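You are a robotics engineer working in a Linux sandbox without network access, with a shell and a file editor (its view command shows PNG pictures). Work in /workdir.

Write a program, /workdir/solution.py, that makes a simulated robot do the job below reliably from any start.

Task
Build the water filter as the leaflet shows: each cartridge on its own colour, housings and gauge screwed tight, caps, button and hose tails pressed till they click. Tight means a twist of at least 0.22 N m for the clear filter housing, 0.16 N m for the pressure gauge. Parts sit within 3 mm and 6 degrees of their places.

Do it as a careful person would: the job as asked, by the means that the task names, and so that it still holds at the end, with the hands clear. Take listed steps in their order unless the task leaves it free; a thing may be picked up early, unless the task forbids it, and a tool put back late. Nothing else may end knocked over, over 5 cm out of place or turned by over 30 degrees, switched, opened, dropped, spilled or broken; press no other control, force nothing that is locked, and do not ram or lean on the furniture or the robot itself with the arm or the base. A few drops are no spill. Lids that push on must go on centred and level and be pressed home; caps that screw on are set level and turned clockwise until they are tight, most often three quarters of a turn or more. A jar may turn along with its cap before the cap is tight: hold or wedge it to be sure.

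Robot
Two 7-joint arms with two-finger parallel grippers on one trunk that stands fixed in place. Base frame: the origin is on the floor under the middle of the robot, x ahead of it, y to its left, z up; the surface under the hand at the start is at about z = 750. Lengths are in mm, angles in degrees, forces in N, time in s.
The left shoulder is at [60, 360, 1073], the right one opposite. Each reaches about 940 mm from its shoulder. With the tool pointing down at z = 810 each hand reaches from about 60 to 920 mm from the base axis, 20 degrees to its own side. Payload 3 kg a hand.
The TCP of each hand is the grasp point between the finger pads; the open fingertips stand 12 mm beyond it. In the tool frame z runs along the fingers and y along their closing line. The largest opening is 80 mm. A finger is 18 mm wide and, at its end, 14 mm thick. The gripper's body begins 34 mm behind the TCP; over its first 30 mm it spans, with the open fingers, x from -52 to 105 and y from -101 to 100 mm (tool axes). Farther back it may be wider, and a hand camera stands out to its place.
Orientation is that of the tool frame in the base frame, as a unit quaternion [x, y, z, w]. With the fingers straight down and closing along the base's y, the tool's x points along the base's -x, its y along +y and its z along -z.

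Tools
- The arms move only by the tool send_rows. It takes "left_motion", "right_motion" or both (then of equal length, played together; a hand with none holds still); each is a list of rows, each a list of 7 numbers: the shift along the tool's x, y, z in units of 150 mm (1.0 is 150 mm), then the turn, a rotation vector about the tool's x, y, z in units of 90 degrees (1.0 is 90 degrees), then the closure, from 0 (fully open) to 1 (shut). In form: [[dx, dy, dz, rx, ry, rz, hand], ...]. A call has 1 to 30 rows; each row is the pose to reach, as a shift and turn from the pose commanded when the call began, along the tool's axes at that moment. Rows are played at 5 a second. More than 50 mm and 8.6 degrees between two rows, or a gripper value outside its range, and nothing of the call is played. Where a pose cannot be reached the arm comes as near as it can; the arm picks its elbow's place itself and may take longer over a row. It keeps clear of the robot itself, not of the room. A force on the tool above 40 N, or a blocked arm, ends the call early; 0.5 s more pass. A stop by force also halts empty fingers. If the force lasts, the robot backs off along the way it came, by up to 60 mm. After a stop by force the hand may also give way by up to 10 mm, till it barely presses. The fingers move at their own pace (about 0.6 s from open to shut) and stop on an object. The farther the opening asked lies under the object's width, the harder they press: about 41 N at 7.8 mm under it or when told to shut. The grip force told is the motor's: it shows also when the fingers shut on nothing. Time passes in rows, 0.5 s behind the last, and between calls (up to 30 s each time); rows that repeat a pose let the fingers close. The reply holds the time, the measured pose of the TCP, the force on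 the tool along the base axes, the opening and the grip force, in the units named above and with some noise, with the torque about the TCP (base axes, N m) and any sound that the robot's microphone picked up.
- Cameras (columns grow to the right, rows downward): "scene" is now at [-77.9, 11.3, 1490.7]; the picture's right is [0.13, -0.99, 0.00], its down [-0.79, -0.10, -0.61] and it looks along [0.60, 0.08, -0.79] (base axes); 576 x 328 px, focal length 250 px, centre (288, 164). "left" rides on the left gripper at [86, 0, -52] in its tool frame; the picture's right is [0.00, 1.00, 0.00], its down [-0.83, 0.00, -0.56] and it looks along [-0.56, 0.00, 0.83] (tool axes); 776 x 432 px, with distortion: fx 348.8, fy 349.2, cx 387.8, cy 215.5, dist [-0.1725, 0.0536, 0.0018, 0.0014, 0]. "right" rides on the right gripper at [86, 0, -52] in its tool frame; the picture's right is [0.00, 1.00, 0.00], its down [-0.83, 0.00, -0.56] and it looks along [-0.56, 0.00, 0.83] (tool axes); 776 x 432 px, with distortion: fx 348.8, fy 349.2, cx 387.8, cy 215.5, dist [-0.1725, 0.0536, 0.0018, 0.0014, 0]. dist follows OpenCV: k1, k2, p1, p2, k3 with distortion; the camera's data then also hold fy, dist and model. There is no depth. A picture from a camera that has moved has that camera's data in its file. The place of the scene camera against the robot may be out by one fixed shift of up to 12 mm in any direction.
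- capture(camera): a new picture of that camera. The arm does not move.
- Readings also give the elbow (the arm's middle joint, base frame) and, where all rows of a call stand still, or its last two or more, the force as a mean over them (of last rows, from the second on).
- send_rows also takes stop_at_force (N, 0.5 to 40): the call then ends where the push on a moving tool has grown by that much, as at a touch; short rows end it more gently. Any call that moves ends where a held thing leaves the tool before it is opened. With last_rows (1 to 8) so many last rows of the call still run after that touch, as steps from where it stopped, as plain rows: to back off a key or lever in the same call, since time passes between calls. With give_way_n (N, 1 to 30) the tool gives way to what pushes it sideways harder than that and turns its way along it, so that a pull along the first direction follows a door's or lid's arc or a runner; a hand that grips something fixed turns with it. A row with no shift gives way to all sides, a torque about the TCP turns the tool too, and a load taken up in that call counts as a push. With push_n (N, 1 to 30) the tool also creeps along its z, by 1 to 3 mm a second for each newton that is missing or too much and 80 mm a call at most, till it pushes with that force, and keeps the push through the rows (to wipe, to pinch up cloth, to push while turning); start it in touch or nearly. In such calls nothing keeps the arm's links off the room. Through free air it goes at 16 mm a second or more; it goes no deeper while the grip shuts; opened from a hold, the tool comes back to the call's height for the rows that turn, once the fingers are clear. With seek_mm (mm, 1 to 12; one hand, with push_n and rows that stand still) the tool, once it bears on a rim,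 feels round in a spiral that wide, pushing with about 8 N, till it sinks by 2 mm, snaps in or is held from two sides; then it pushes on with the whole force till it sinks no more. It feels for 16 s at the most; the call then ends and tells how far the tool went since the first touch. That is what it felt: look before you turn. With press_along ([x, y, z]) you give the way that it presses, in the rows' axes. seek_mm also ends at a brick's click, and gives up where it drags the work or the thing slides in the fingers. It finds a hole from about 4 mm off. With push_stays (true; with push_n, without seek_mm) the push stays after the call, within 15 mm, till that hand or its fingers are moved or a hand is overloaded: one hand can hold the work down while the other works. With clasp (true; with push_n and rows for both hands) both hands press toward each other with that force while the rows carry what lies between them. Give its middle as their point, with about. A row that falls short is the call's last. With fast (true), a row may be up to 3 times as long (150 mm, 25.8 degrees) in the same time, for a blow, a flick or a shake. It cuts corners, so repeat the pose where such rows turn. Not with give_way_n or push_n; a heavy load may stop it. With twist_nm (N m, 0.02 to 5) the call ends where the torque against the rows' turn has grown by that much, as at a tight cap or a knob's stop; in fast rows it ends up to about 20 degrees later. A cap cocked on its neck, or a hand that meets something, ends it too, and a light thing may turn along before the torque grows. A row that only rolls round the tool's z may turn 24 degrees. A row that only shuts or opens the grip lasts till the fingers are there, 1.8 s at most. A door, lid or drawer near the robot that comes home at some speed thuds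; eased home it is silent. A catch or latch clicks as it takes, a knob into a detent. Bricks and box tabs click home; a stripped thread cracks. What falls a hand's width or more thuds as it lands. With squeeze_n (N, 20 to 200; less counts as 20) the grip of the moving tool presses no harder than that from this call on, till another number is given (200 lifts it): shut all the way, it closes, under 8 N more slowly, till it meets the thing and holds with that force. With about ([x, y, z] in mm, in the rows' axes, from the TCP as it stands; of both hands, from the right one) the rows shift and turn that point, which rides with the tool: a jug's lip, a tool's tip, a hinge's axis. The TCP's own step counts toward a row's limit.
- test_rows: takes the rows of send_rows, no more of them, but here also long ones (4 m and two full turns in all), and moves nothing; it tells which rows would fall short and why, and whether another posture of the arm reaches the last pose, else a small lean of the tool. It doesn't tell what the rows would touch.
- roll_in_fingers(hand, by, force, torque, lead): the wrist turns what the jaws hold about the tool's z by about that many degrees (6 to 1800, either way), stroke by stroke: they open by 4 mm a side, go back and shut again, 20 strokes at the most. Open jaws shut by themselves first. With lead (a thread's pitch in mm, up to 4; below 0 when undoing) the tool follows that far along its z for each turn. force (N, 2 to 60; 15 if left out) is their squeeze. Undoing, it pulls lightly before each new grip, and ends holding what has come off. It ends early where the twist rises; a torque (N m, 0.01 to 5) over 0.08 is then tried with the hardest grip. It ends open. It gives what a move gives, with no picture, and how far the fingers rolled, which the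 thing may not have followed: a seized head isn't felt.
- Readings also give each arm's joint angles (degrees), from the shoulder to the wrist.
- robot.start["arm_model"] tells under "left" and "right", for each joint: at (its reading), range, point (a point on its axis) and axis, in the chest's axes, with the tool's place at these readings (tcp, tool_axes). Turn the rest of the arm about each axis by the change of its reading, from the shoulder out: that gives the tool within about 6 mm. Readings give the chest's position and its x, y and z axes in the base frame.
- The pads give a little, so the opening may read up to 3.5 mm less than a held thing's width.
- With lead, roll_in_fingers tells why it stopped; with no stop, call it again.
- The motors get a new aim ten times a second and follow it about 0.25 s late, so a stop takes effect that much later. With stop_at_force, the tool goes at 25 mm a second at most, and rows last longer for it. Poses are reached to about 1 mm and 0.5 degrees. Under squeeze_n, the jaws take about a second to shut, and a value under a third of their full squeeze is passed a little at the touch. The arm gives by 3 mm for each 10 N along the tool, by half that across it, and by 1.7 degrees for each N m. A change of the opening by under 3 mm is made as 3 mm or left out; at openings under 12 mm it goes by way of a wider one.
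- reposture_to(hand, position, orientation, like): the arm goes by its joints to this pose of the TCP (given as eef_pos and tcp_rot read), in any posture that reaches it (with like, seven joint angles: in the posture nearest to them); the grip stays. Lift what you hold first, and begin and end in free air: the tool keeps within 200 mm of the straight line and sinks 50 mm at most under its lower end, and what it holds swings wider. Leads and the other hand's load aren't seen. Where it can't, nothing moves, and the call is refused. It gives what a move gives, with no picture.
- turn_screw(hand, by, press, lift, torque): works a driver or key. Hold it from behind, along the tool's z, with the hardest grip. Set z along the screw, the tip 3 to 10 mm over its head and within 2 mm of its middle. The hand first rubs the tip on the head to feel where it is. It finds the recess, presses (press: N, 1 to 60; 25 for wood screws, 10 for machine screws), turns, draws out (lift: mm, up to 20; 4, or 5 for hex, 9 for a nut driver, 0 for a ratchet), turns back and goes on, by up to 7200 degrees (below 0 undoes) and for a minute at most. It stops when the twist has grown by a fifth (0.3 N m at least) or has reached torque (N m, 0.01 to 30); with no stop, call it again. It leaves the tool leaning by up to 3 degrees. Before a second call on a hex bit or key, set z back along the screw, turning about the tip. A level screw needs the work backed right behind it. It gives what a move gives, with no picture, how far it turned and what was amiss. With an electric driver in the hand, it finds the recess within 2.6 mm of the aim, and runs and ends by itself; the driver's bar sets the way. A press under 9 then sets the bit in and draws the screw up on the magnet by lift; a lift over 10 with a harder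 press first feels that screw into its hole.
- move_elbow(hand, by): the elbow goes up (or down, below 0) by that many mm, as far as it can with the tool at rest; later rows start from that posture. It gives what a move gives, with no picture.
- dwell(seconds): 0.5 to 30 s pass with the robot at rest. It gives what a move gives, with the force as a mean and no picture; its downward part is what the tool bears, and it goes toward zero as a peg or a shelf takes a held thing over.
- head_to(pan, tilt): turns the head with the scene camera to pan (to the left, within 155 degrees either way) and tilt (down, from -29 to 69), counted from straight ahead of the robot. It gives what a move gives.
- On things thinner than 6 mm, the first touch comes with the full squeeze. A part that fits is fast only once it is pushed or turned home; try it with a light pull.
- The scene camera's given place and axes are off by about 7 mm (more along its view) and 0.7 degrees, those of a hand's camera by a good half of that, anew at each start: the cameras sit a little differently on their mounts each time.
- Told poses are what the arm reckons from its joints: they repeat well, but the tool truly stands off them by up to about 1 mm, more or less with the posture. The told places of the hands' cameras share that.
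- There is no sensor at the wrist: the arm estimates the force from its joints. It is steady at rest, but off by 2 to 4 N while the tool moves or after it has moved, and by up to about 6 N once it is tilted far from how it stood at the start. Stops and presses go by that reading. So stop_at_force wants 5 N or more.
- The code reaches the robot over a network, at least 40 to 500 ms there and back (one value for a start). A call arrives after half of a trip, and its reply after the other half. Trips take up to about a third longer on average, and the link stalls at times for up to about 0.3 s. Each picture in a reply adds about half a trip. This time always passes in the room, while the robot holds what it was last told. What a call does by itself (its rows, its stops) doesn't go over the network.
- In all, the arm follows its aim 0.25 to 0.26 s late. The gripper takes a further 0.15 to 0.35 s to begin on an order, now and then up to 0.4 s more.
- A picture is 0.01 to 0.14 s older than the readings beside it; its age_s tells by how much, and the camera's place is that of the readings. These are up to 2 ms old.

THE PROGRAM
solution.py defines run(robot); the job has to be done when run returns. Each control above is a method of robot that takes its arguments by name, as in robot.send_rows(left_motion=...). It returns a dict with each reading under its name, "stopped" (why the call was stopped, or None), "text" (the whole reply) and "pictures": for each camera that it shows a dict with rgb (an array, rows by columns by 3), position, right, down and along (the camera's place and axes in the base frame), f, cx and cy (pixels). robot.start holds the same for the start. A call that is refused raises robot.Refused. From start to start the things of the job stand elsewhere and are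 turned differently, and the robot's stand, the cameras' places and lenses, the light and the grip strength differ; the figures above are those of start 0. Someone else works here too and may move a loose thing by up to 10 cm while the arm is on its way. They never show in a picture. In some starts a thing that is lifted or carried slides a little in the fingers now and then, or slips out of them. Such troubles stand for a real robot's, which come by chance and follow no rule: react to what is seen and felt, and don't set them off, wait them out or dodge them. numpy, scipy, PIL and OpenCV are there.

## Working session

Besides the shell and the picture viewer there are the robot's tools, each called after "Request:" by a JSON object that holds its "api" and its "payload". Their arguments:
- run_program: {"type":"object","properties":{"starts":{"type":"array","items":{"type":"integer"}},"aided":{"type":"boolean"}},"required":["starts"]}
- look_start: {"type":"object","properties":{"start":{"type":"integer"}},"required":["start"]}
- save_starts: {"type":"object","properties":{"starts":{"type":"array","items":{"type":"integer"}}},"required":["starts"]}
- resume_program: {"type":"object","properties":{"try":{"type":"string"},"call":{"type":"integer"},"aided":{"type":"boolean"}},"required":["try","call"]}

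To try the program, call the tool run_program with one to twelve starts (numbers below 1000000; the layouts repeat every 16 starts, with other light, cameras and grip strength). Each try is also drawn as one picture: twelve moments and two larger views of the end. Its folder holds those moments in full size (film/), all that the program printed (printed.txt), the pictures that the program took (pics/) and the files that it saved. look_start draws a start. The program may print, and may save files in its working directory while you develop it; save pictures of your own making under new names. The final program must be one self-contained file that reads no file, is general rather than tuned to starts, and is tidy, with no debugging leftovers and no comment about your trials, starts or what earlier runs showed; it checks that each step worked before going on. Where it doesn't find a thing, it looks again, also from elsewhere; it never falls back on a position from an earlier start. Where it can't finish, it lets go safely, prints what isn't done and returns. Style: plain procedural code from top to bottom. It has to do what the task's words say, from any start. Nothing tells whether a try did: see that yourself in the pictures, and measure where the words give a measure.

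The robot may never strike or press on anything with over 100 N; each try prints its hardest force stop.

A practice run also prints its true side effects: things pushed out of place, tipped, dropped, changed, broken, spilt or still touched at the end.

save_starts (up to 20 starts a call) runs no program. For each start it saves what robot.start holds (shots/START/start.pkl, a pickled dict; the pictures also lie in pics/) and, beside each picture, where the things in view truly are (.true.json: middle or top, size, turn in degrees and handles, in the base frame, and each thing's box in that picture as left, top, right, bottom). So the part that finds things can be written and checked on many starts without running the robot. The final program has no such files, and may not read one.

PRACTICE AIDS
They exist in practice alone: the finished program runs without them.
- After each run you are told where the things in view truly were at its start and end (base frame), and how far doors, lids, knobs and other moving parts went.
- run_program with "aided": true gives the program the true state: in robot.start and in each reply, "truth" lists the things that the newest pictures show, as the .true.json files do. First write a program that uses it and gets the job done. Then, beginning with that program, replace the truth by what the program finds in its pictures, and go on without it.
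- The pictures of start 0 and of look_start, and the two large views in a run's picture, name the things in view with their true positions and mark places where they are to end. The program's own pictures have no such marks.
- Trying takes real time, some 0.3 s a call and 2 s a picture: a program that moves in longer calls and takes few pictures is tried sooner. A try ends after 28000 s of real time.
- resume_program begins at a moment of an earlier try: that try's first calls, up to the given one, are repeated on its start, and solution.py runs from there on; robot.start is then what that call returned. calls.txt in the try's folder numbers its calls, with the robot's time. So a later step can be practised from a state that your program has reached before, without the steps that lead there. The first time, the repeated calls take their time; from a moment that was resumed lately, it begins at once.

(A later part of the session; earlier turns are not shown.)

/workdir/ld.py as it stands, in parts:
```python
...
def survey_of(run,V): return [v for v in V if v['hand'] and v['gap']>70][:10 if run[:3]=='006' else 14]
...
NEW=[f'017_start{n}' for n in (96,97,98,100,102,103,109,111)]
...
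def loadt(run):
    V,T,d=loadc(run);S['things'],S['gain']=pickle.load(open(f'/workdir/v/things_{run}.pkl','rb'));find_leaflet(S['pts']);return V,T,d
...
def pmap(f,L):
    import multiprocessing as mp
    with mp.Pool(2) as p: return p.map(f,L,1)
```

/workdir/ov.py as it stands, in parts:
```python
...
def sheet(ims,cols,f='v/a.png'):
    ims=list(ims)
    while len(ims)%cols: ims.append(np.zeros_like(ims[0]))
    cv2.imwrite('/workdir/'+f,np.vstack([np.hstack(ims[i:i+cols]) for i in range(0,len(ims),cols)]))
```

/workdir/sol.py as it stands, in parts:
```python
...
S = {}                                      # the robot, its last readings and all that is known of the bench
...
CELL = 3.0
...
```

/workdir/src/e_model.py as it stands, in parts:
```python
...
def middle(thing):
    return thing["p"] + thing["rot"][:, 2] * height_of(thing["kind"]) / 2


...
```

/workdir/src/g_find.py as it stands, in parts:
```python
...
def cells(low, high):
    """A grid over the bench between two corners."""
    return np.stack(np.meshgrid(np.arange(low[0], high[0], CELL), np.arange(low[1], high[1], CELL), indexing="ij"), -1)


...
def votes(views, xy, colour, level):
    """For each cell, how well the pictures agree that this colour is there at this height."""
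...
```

```bash
cd /workdir; cat e4.py e3.py e2h.py; ls runs; nproc; free -m
```

```text
exec(open('/workdir/e2h.py').read())
def hand_over(g,th,s_give,s_take,gap,tgap,zmin):
    t=OTHER[g]; a=th['rot'][:,2]; p=th['p']+a*s_give; p[2]=max(p[2],zmin)
    R=frame(-UP,-a); S['gap'][g]=gap
    goto(t,[300,520*SIDE[t],1120],DOWN)
    goto(g,p+[0,0,200],R); move(g,p+[0,0,70]); call('capture',camera=g); move(g,p+[0,0,20]); move(g,p,step=10,settle=1)
    grip(g,0); loc=(R.T@(th['p']-p),R.T@th['rot']); move(g,p+[0,0,20],step=10); call('capture',camera=g); move(g,[p[0],p[1],1000])
    H=np.array([420,0,1000.]); Rg=frame([0.3,-SIDE[g],0],-UP); Rg=swing(Rg@loc[1][:,2],UP)@Rg
    q,m=postures(g,H,Rg); say('giver',q[0],m[0])
    move(g,H,Rg); say('at',tool_pose(g)[0],rotvec(tool_pose(g)[1]@Rg.T),reading(g,'joint angles'))
    foot=H+Rg@loc[0]; pt=foot+UP*s_take; Rt=frame(-UP,Rg[:,2]); S['gap'][t]=tgap
    goto(t,pt+[0,0,90],Rt); move(t,pt+[0,0,70]); call('capture',camera=t); call('capture',camera='scene')
    move(t,pt,step=12,settle=1,stop_at_force=8); say('want',pt,'got',tool_pose(t)[0],tool_pose(g)[0]); call('capture',camera=t)
    grip(t,0); say(reading(g,'force')); call('capture',camera=t)
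    grip(g,gap); move(g,H-Rg[:,2]*120); call('capture',camera=t)
    goto(g,[300,520*SIDE[g],1120],DOWN)
    return t
def run(robot):
    begin(robot); DEV['tq']=0; k=int(os.getcwd().split('start')[-1])
    things=pickle.load(open('/workdir/v/things_006_start57.pkl','rb'))[0]
    near=lambda kind,xy:min((t for t in things if t['kind']==kind),key=lambda t:np.linalg.norm(middle(t)[:2]-xy))
    b=near('base',[0,0]); at=lambda xy,z: np.r_[b['p'][:2],757]+turn(UP,-90)@[xy[0],xy[1],z]
    if k==9:
        th=near('tail',[388,-40]); th['p'][2]+=2
        h=hand_over('right',th,8,32,36,30,771.5)
        p=at(PEGS['out'],PEG_TOP+32+4); move(h,[p[0],p[1],950],tool_down(0)); move(h,p,settle=1); call('capture',camera=h)
        rel(h,-16,8,stop_at_force=6); call('capture',camera=h)
        for f in (8,14,22): still(h,5,push_n=f)
        rel(h,6,2); grip(h,30); rel(h,60,3); tr('tail',p,cam=h)
    else:
        th=near('housing',[401,400])
        h=hand_over('left',th,80,146,76,64,771.5)
        move(h,[480,-80,1000],tool_down(0)); call('capture',camera=h); move(h,[480,-80,915]); rel(h,-16,8,stop_at_force=6); grip(h,60); rel(h,60,3); tr('housing',[480,-80],cam=h)
    save_pics(); call('head_to',pan=150,tilt=-20)
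def goto(h,p,R):
    q,m=postures(h,p,R)
    if m[0]<2: say('unreach',h,p,m[0]); return False
    go_joints(h,np.array(p,float),R,q[0]); return True
def tr(name,near=None,cam='scene'):
    r=call('capture',camera=cam)
    L=[t for t in r['truth'] if name in t['name']]
    if near is not None: L.sort(key=lambda t:np.linalg.norm(np.array(t['centre'][:2])-near[:2]))
    say('truth',[(t['name'],t['centre'],t['yaw'],t.get('tilt')) for t in r['truth'] if name in t['name'] or 'base' in t['name']])
    return L[0] if L else None
def pick(h,p,yaw,gap,sq=200):
    R=tool_down(yaw); p=np.array(p,float)
    q=aimed_pose(h)[0]; move(h,[q[0],q[1],930]); 
    S['gap'][h]=gap
    move(h,[p[0],p[1],930],R); move(h,p+[0,0,25]); move(h,p,step=15,settle=1)
    grip(h,0,sq); move(h,p+[0,0,15],step=10); move(h,[p[0],p[1],930+ (p[2]-770)]); call('capture',camera=h)
def over(h,p,yaw):
    q=aimed_pose(h)[0]
    move(h,[p[0],p[1],q[2]],tool_down(yaw)); move(h,p,settle=2); call('capture',camera=h)
def still(h,n=2,**o): return send(h,[aimed_pose(h)]*n,**o)
def rebegin(robot,lay,gaps):
    st=pickle.load(open(f'/workdir/shots/{lay}/start.pkl','rb'))
    S.update(robot=robot, reading=robot.start, aim={}, gap=dict(zip(HANDS,gaps)), fix={}, mount={},
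             chest=np.array(st["chest position"], float),arms={hand: {k: np.array(v) for k, v in st["arm_model"][hand].items()} for hand in HANDS})
    DEV['tq']=1
def rel(h,dz,n,**o):
    p,R=aimed_pose(h); r=send(h,[(p+[0,0,dz*(i+1)/n],R) for i in range(n)],**o); S['aim'][h]=None; return r
def roll(h,deg,dz=0,**o):
    n=int(abs(deg)/23)+1; c=1-S['gap'][h]/80
    r=call('send_rows',**{h+'_motion':[[0,0,dz/150*min(1,(i+1)/2),0,0,deg*(i+1)/n/90,c] for i in range(n)]},**o); S['aim'][h]=None; return r
def yaw_of(h):
    R=tool_pose(h)[1]; return float(np.degrees(np.arctan2(-R[1,0],-R[0,0])))
def screw(h,name,span,wide,limits,push):
    limits=list(limits); tot=0
    for i in range(25):
        a=yaw_of(h); r=roll(h,span,twist_nm=limits[0],push_n=push); went=(a-yaw_of(h)+10)%360-10; tot+=went
        say('RES',limits[0],round(went),round(tot),reading(h,'eef_pos'),reading(h,'force'),reading(h,'ft_torque')[2],'STOP' if r['stopped'] else '',[l for l in r['text'].split('\n') if 'heard' in l])
        if r['stopped'] or tot>2000:
            still(h,3); say('RES still',reading(h,'ft_torque')[2]); limits.pop(0)
        grip(h,wide); say('RES open',reading(h,'ft_torque')[2]) if r['stopped'] else 0
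        if r['stopped']: tr(name,cam=h)
        if not limits: break
        roll(h,-went,-0.3*push); grip(h,0)
    tr(name,cam=h)
def run(robot):
    begin(robot); h='right'; T=robot.start['truth']; DEV['tq']=1; k=int(os.getcwd().split('start')[-1])%16
    b=[t for t in T if 'base' in t['name']][0]; Rb=turn(UP,b['yaw']); pb=np.array(b['centre'])-[0,0,33.]
    at=lambda xy,z: pb+Rb@[xy[0],xy[1],z]
    rings=[t['centre'] for t in T if 'ring' in t['name']]
    goto('left',[300,520,1120],DOWN); goto(h,[445,-200,900],DOWN)
    if k==9:
      for c,col,dz in zip(rings,COLOURS[1:],(1,3,6)):
        x,y=c[:2]; y-=24; S['gap'][h]=14
        move(h,[x,y,880],DOWN); move(h,[x,y,795]); move(h,[x,y,783.5],step=5,settle=1); grip(h,0,20); move(h,[x,y,795],step=5); move(h,[x,y,880])
        over(h,at(BOSSES[col],90)-[0,25.5,0],0)
        move(h,at(BOSSES[col],46+13.5+dz)-[0,25.5,0],step=5,settle=1,stop_at_force=6)
        grip(h,10); move(h,aimed_pose(h)[0]+[0,0,60]); tr('ring',cam=h)
      goto(h,[300,-520,1120],DOWN); h='left'; goto(h,[500,300,1050],DOWN)
      S['gap'][h]=60; move(h,[495,288,960],tool_down(0)); move(h,[495,288,908],step=20,settle=1); grip(h,0); move(h,[495,288,1000])
      over(h,at(BOSSES['black'],70+150),60)
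      rel(h,-40,10,stop_at_force=6); tr('housing',cam=h)
      screw(h,'housing',150,50,(.25,.35,.5,.8,1.2),8)
    else:
      pick(h,[380,-151,783],0,60); over(h,at(PEGS['gauge'],PEG_TOP+26+3),40)
      rel(h,-16,8,stop_at_force=6); tr('gauge',cam=h)
      screw(h,'gauge',120,50,(.2,.3,.45,.7,1.2),8)
    rel(h,60,3); tr('base',cam=h); save_pics(); call('head_to',pan=150,tilt=-20)
def goto(h,p,R):
    q,m=postures(h,p,R)
    if m[0]<2: say('unreach',h,p,m[0]); return False
    go_joints(h,np.array(p,float),R,q[0]); return True
def tr(name,near=None,cam='scene'):
    r=call('capture',camera=cam)
    L=[t for t in r['truth'] if name in t['name']]
    if near is not None: L.sort(key=lambda t:np.linalg.norm(np.array(t['centre'][:2])-near[:2]))
    say('truth',[(t['name'],t['centre'],t['yaw'],t.get('tilt')) for t in r['truth'] if name in t['name'] or 'base' in t['name']])
    return L[0] if L else None
def pick(h,p,yaw,gap,sq=200):
    R=tool_down(yaw); p=np.array(p,float)
    q=aimed_pose(h)[0]; move(h,[q[0],q[1],930]); 
    S['gap'][h]=gap
    move(h,[p[0],p[1],930],R); move(h,p+[0,0,25]); move(h,p,step=15,settle=1)
    grip(h,0,sq); move(h,p+[0,0,15],step=10); move(h,[p[0],p[1],930+ (p[2]-770)]); call('capture',camera=h)
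def over(h,p,yaw):
    q=aimed_pose(h)[0]
    move(h,[p[0],p[1],q[2]],tool_down(yaw)); move(h,p,settle=2); call('capture',camera=h)
def still(h,n=2,**o): return send(h,[aimed_pose(h)]*n,**o)
def rebegin(robot,lay,gaps):
    st=pickle.load(open(f'/workdir/shots/{lay}/start.pkl','rb'))
    S.update(robot=robot, reading=robot.start, aim={}, gap=dict(zip(HANDS,gaps)), fix={}, mount={},
             chest=np.array(st["chest position"], float),arms={hand: {k: np.array(v) for k, v in st["arm_model"][hand].items()} for hand in HANDS})
    DEV['tq']=1
def rel(h,dz,n,**o):
    p,R=aimed_pose(h); r=send(h,[(p+[0,0,dz*(i+1)/n],R) for i in range(n)],**o); S['aim'][h]=None; return r
002_start1
003_start0
004_start16
004_start17
004_start18
005_start32
005_start33
006_start48
006_start49
006_start50
006_start51
006_start52
006_start53
006_start54
006_start55
006_start56
006_start57
006_start58
006_start59
006_start60
006_start61
006_start62
006_start63
007_start5
008_start5
009_start5
010_start5
011_start5
012_start18
012_start2
012_start34
012_start50
012_start66
012_start82
013_start25
013_start9
014_start5
014_start9
015_start60
015_start61
015_start62
015_start63
016_start25
016_start9
017_start100
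017_start102
017_start103
017_start109
017_start111
017_start96
017_start97
017_start98
2
               total        used        free      shared  buff/cache   available
Mem:            3984         336        3196          13         675        3648
Swap:              0           0           0
```

View /workdir/start0/pics/000_scene.png

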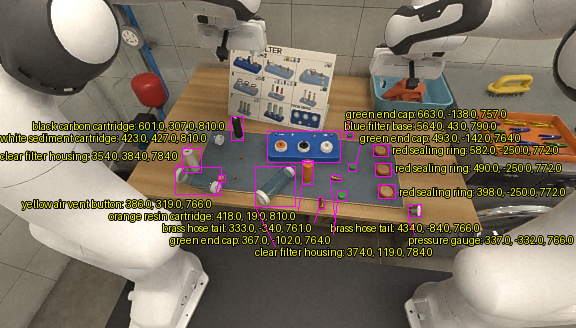

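```bash
cd /workdir; python3 - <<'E'
import re
for l in open('v/truth.txt'):
    if l.startswith('--'): print('\n'+l.split()[1]+':',end=' ');continue
    m=re.match(r'\s*(.*?)\s*\[(\d+), (-?\d+), (\d+)\] (-?\d+) (\d+)',l)
    n=m[1].split()[0]; n={'blue':'BASE','brass':'tl','clear':'H','green':'cap','pressure':'G','red':'r','yellow':'btn','black':'Bk','white':'W','orange':'O'}.get(n,n)
    if n=='r' and 'r' in prev: 
        print(f"({m[2]},{m[3]})",end=' ');continue
    print(f"{n}({m[2]},{m[3]}"+(f",y{m[5]}" if n=='BASE' else '')+(f",t{m[6]}" if m[6]!='0' and n!='tl' else '')+")",end=' ');prev=[n]
E
```

```text
0: Bk(601,307) BASE(564,43,y95) tl(333,-34) tl(434,-84) H(354,384,t90) H(374,119,t90) cap(367,-102) cap(493,-142) cap(663,-138) O(418,19) G(337,-332,t57) r(398,-250) (490,-250) (582,-250) W(423,427) btn(386,319) 
1: Bk(701,192) BASE(698,3,y87,t2) tl(503,10) tl(580,72) H(469,345,t85) H(583,326,t90) cap(436,78,t32) cap(587,-209) cap(692,-191) O(449,211) G(506,-74) r(486,-343) (578,-345) (670,-347) W(571,193) btn(519,-194) 
2: Bk(653,174) BASE(525,12,y-91) tl(358,280) tl(417,-134) H(362,72,t90) H(455,357,t90) H(580,422,t86) cap(336,-21,t35) cap(443,-177) cap(660,-205) O(540,202) G(414,-57) r(390,-296) (482,-297) (574,-298) W(539,351) 
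3: Bk(640,255) BASE(528,74,y-91) tl(386,25) tl(433,74) H(371,317,t90) H(500,378,t90) cap(364,-193) cap(419,-60) cap(721,-228) O(413,143) G(331,-106) r(405,-297) (497,-298) (589,-298) W(533,250) btn(366,201) 
4: Bk(703,412,t90) BASE(530,110,y-90) tl(405,115) tl(461,-53) H(325,219,t99) H(327,614,t90) H(597,467,t90) cap(332,-16) cap(413,-55) cap(668,-181) O(407,9) G(351,78) r(398,-200) (490,-200) (582,-200) W(497,548,t90) 
5: Bk(565,258) BASE(481,51,y-78) tl(330,189) tl(333,117) H(322,340,t90) H(431,403,t97) cap(329,-134) cap(467,-149) cap(597,-200,t26) O(398,268) G(380,-151) r(353,-289) (445,-290) (537,-290) W(450,255) btn(330,-6) 
6: Bk(803,290) BASE(680,60,y-90) tl(512,204) tl(605,-140) H(536,134,t90) H(641,265) cap(552,-8) cap(572,-85) cap(716,-118) O(558,305) G(532,52) r(548,-250) (640,-250) (732,-250) W(565,217) btn(485,-118,t29) 
7: Bk(613,224) BASE(530,10,y-90) tl(360,256) tl(418,214) H(396,393,t96) H(411,79,t90) cap(372,-96) cap(508,-154) cap(663,-236) O(503,294) G(415,-9) r(398,-300) (490,-300) (582,-300) W(541,197) btn(326,83,t90) 
8: Bk(560,219) BASE(525,36,y-104) tl(335,345) H(331,195,t99) H(499,345,t90) H(677,390,t90) filter(490,60) cap(330,-27) cap(340,-152,t33) cap(664,-227) O(401,355) G(499,254) r(398,-250) (490,-250) (582,-250) W(370,106) 
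9: Bk(616,292) BASE(530,110,y-90) tl(377,252) tl(388,-40) H(401,400,t90) H(495,288) cap(335,-53,t22) cap(432,-62) cap(609,-89) O(422,277) G(377,111) r(398,-200) (490,-200) (582,-200) W(398,203) btn(352,175) 
10: Bk(730,309) BASE(656,37,y-92) tl(432,-214) tl(504,147) H(477,357,t90) H(616,339,t90) cap(515,195) cap(559,-142) cap(746,-160,t20) O(457,-14) G(467,-111) r(498,-250) (590,-250) (682,-250) W(528,486,t90) btn(553,255) 
11: Bk(611,74) BASE(581,-100,y91) tl(341,-162) tl(381,-21) H(397,198,t90) H(495,234,t90) cap(336,-201) cap(497,-273) cap(637,-289) O(510,132) G(411,37) r(406,-412) (498,-413) (590,-415) W(421,-181) btn(362,-111) 
12: Bk(632,188) BASE(537,19,y-89) tl(417,154) tl(458,204) H(367,41,t90) H(414,356,t90) H(617,276,t90) cap(367,-145) cap(404,-193) cap(605,-178) O(499,206) G(332,-220) r(410,-294) (502,-292) (594,-290) W(512,256) 
13: Bk(497,395,t90) BASE(499,-47,y-73) tl(293,214) tl(333,22) H(310,286,t90) H(347,104,t90) cap(280,-38) cap(487,-228) cap(610,-251) O(314,-109) G(412,-229) r(348,-350) (440,-350) (532,-350) W(398,217) btn(358,-196) 
14: Bk(607,210) BASE(480,60,y-90) tl(308,88) tl(451,473) H(308,308,t90) H(465,343,t90) cap(290,-108,t34) cap(299,-166) cap(563,-133) O(383,268) G(343,205) r(348,-250) (440,-250) (532,-250) W(440,272) btn(374,47) 
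15: Bk(553,160) BASE(528,-99,y-1) tl(409,88) tl(425,214) H(356,266,t90) H(453,275) cap(373,-222) cap(484,-244) cap(654,-385) O(527,255) G(345,191) r(392,-388) (484,-388) (576,-389) W(349,15) btn(526,-269) 
```

```bash
cd /workdir; cat runs/016_start9/log.txt | cut -c1-200 | tail -42; grep -c . runs/014_start9/log.txt; grep -n "RES" runs/014_start9/log.txt | head -30 | cut -c1-160
```

```text
#1 repost t=1.9 rt=1  L [299.7, 520.1, 1120.1] F[1.0, -0.2, 0.3] o80.1/0.1 q7=-32.9 
#2 repost t=6.4 rt=3  R [398.5, -39.9, 971.2] F[0.4, 0.4, -0.3] o80.1/0.1 q7=-134.5 
#3 send_r t=7.8 rt=5  R [398.5, -39.9, 841.3] F[0.3, 0.8, 0.0] o35.8/0.0 q7=-133.5 
#4 capture right
#5 send_r t=8.8 rt=7  R [399.3, -40.1, 791.6] F[-0.3, -0.7, -0.6] o35.8/0.1 q7=-133.8 
#6 send_r t=10.2 rt=7  R [398.7, -40.2, 771.2] F[0.2, 0.3, -0.5] o35.8/0.1 q7=-133.4 
#7 send_r t=11.3 rt=8 {'squeeze_n': 200} R [398.8, -40.2, 771.2] F[0.3, 0.4, -0.5] o17.1/29.0 q7=-133.4 
#8 send_r t=12.5 rt=10  R [398.2, -39.9, 791.3] F[0.5, -0.3, -0.2] o17.1/28.5 q7=-133.3 
#9 capture right
#10 send_r t=14.4 rt=13  R [398.4, -40.7, 999.6] F[-0.1, 1.0, -1.7] o17.1/29.0 q7=-135.0 
giver [34.16, 1.29, -3.46, 154.9, 136.1, 76.74, -163.64] 19.1
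#11 send_r t=18.4 rt=16  R [420.3, 0.1, 1000.0] F[0.3, -0.2, -0.7] o17.1/29.1 q7=-163.7 
at [420.3, 0.1, 1000.0] [0.05, -0.15, 0.06] [40.3, 1.4, -9.6, 154.8, 136.1, 76.9, -163.7]
#12 repost t=21.4 rt=19  L [421.1, 4.3, 1113.8] F[2.6, -0.3, 1.3] o80.1/0.1 q7=-62.2 
#13 send_r t=22.6 rt=20  L [421.2, 4.2, 1094.0] F[1.4, 1.1, 0.7] o29.7/0.0 q7=-62.2 
#14 capture left
#15 capture scene
#16 send_r t=26.4 rt=25 {'stop_at_force': 8} L [421.3, 4.1, 1024.4] F[-0.3, 1.3, 1.6] o29.7/0.1 q7=-62.0 
want [421.33, 4.45, 1024.34] got [421.3, 4.1, 1024.4] [419.9, -0.3, 1000.0]
#17 capture left
#18 send_r t=28.1 rt=28 {'squeeze_n': 200} L [421.2, 4.1, 1024.4] F[-0.3, 1.5, 1.6] o9.8/28.8 q7=-62.0 
[-0.1, -0.2, 0.6]
#19 capture left
#20 send_r t=29.4 rt=31 {'squeeze_n': 200} R [420.0, -0.3, 1000.0] F[-0.6, 0.0, 1.0] o36.1/0.1 q7=-163.5 
#21 send_r t=30.7 rt=32  R [385.4, -114.4, 991.2] F[1.2, -1.9, -0.1] o36.1/0.1 q7=-164.5 
#22 capture left
#23 repost t=34.7 rt=37  R [300.1, -520.2, 1119.8] F[1.5, -0.4, -0.4] o36.1/0.1 q7=-33.0 
#24 send_r t=38.1 rt=40  L [487.8, 5.2, 949.8] F[1.4, 0.0, 1.5] o9.8/28.9 q7=39.7 
#25 send_r t=39.5 rt=41  L [488.0, 5.8, 833.1] F[2.3, -0.4, 0.9] o9.8/28.7 q7=38.2 
#26 capture left
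#27 send_r t=41.0 rt=44 {'stop_at_force': 6} L [488.5, 5.8, 829.6] F[1.1, -0.3, 0.8] o9.8/28.9 q7=38.1 STOP stopped in row 4 (left hand): F changed by as much as was asked; cp now lies on the row's li
#28 capture left
#29 send_r t=42.6 rt=48 {'push_n': 8} L [488.6, 5.7, 829.6] F[-0.5, 1.8, 7.5] o9.8/28.5 q7=38.1 
#30 send_r t=44.2 rt=50 {'push_n': 14} L [489.6, 5.5, 829.5] F[-0.3, 4.7, 15.4] o9.8/29.2 q7=38.1 
#31 send_r t=45.8 rt=53 {'push_n': 22} L [490.1, 5.6, 829.3] F[0.2, 5.1, 21.0] o9.8/28.8 q7=38.0 
#32 send_r t=46.8 rt=54  L [489.9, 5.5, 829.3] F[3.5, 1.3, 8.0] o9.8/28.6 q7=38.2 
#33 send_r t=48.5 rt=57 {'squeeze_n': 200} L [489.6, 5.6, 829.3] F[-0.4, 1.3, 1.0] o29.7/0.0 q7=38.2 
#34 send_r t=49.7 rt=58  L [488.2, 5.7, 885.1] F[1.7, -1.4, 1.2] o29.7/0.0 q7=38.8 
#35 capture left
truth [('blue filter base', [530.0, 110.0, 790.0], -90.0, 0), ('brass hose tail', [495.0, 10.0, 808.0], -8.0, 39)]
#36 head_t t=52.4 rt=60 {'pan': 150, 'tilt': -20} 
136
44:RES 0.25 150 150 [551.3, 110.6, 950.5] [3.3, 1.6, 6.0] -0.02  []
49:RES 0.25 53 203 [550.6, 110.2, 948.7] [-0.4, -0.3, 2.2] -0.04 STOP []
51:RES still -0.04
53:RES open -0.07
59:RES 0.35 150 354 [551.2, 110.5, 950.0] [1.8, 1.8, 8.0] -0.18  []
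64:RES 0.35 150 504 [551.2, 110.7, 947.6] [1.4, -0.6, 7.5] 0.0  []
69:RES 0.35 150 654 [551.4, 110.3, 945.9] [1.6, 4.9, 7.3] 0.09  []
74:RES 0.35 65 718 [551.0, 110.2, 944.5] [-0.5, 0.3, 0.7] 0.06 STOP []
76:RES still 0.1
78:RES open 0.03
84:RES 0.5 150 869 [551.5, 110.2, 945.2] [-0.2, 0.0, 5.7] 0.0  []
89:RES 0.5 150 1018 [551.5, 110.3, 942.2] [-0.8, 1.5, 7.3] -0.12  []
94:RES 0.5 76 1095 [552.3, 110.7, 940.9] [3.4, -0.5, -0.6] -0.37 STOP []
96:RES still -0.26
98:RES open -0.04
104:RES 0.8 38 1132 [551.2, 110.8, 943.8] [-1.3, 1.7, 2.2] -0.54 STOP []
106:RES still 0.07
108:RES open -0.09
114:RES 1.2 149 1282 [550.5, 108.5, 943.6] [-6.3, -3.8, 8.1] 0.61  []
119:RES 1.2 149 1431 [548.3, 108.1, 941.2] [-9.1, -4.9, 9.7] 0.72  []
124:RES 1.2 102 1533 [553.3, 115.0, 941.1] [-2.8, -1.6, 1.0] -0.12 STOP []
126:RES still -0.11
128:RES open 0.12
```

```bash
cd /workdir
cat > t17.py <<'E'
from ld import *
def one(run):
    V,T,d=loadt(run);H=survey_of(run,V);xy=cells((235,-620),(1000,720))
    m=votes(H,xy,'mat',757.);w=votes(H,xy,'wood',750.)
    im=np.stack([m,w*.8,w],-1)*255
    im=im.astype('u1')
    for t in S['things']:
        c=(middle(t)[:2]-xy[0,0])/CELL; cv2.circle(im,(int(c[1]),int(c[0])),2,(255,255,255),-1)
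    for _,p,R,lo,hi in S['leaflet']:
        P=np.array([p+R@(a,b,0) for a,b in ((lo[0],lo[1]),(lo[0],hi[1]),(hi[0],hi[1]),(hi[0],lo[1]))]);c=((P[:,:2]-xy[0,0])/CELL)[:,::-1].astype(np.int32);cv2.polylines(im,[c],True,(0,0,255))
    return im[::-1,::-1].copy()
sheet(pmap(one,NEW),3)
E
python3 t17.py; grep -h heard runs/*/log.txt | sed 's/.*heard/heard/' | sort | uniq -c; grep -n "RES\|truth" runs/014_start5/log.txt | cut -c1-170 | head -40
```

```text
      2 heard: snap
      1 heard: snap stops so far: 1, the hardest at 40 N stopped in row 1 (right hand): the force on the tool passed its limit at 40 N (the readings are from after the stop); the commanded pose is now the measured one
      1 heard: thud
16:truth [('blue filter base', [481.0, 51.0, 790.0], -78.0, 0), ('pressure gauge', [430.0, 83.0, 811.0], 118.0, 0)]
18:RES 0.2 120 120 [429.9, 83.4, 818.3] [-4.2, -4.6, 6.1] 0.08  []
23:RES 0.2 120 240 [429.9, 82.9, 816.8] [-5.2, -4.5, 7.5] 0.01  []
28:RES 0.2 120 361 [430.4, 82.4, 815.7] [-3.6, -6.9, 8.0] 0.13  []
33:RES 0.2 120 481 [430.4, 81.9, 814.1] [-4.7, -5.5, 8.0] 0.04  []
38:RES 0.2 120 601 [430.6, 82.2, 812.8] [-5.6, -5.3, 7.7] 0.01  []
43:RES 0.2 120 721 [430.6, 82.0, 811.2] [-5.7, -7.9, 7.6] -0.01  []
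48:RES 0.2 120 841 [430.3, 82.3, 810.6] [-3.9, -6.1, 7.7] 0.08  []
53:RES 0.2 120 961 [430.6, 82.7, 809.4] [-5.1, -6.2, 6.8] -0.06  []
58:RES 0.2 120 1081 [430.1, 82.7, 808.5] [-5.0, -4.7, 7.3] -0.03  []
63:RES 0.2 120 1201 [430.4, 81.8, 807.6] [-5.2, -5.3, 8.7] 0.02  []
68:RES 0.2 120 1322 [430.4, 82.3, 806.7] [-5.2, -5.9, 8.6] -0.04  []
73:RES 0.2 120 1441 [430.5, 82.6, 805.8] [-4.0, -5.1, 8.5] 0.21  []
78:RES 0.2 8 1450 [431.0, 83.6, 805.4] [0.5, 3.2, -1.0] -0.1 STOP []
80:RES still -0.11
82:RES open 0.0
84:truth [('blue filter base', [482.0, 50.0, 790.0], -78.0, 0), ('pressure gauge', [430.0, 82.0, 802.0], 109.0, 0)]
88:RES 0.3 12 1461 [431.4, 84.0, 805.9] [3.8, 0.3, -0.8] 0.05 STOP []
90:RES still 0.11
92:RES open -0.08
94:truth [('blue filter base', [481.0, 50.0, 790.0], -78.0, 0), ('pressure gauge', [430.0, 83.0, 802.0], 115.0, 0)]
98:RES 0.45 21 1483 [433.1, 84.3, 807.4] [-0.4, 0.1, 0.0] -0.32 STOP []
100:RES still -0.29
102:RES open -0.12
104:truth [('blue filter base', [481.0, 50.0, 790.0], -78.0, 0), ('pressure gauge', [430.0, 83.0, 802.0], 105.0, 0)]
108:RES 0.7 29 1512 [434.9, 84.3, 807.1] [-0.2, 2.0, -2.1] -0.11 STOP []
110:RES still -0.08
112:RES open -0.02
114:truth [('blue filter base', [481.0, 50.0, 790.0], -78.0, 0), ('pressure gauge', [430.0, 83.0, 802.0], 109.0, 0)]
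118:RES 1.2 118 1630 [432.9, 82.6, 804.0] [-7.5, -6.9, 5.4] 0.68  []
123:RES 1.2 119 1749 [433.9, 84.3, 800.4] [-5.3, -3.8, 6.9] 0.78  []
128:RES 1.2 55 1804 [432.3, 82.9, 799.9] [-9.1, -8.0, 6.7] 0.33  []
133:RES 1.2 51 1854 [433.1, 84.2, 799.8] [-0.6, 0.6, 0.3] 0.01 STOP []
135:RES still -0.01
137:RES open -0.08
139:truth [('blue filter base', [482.0, 50.0, 790.0], -83.0, 0), ('pressure gauge', [434.0, 86.0, 802.0], 95.0, 0)]
141:truth [('blue filter base', [482.0, 50.0, 790.0], -83.0, 0), ('pressure gauge', [434.0, 86.0, 802.0], 95.0, 0)]
144:truth [('blue filter base', [482.0, 50.0, 790.0], -83.0, 0)]
```

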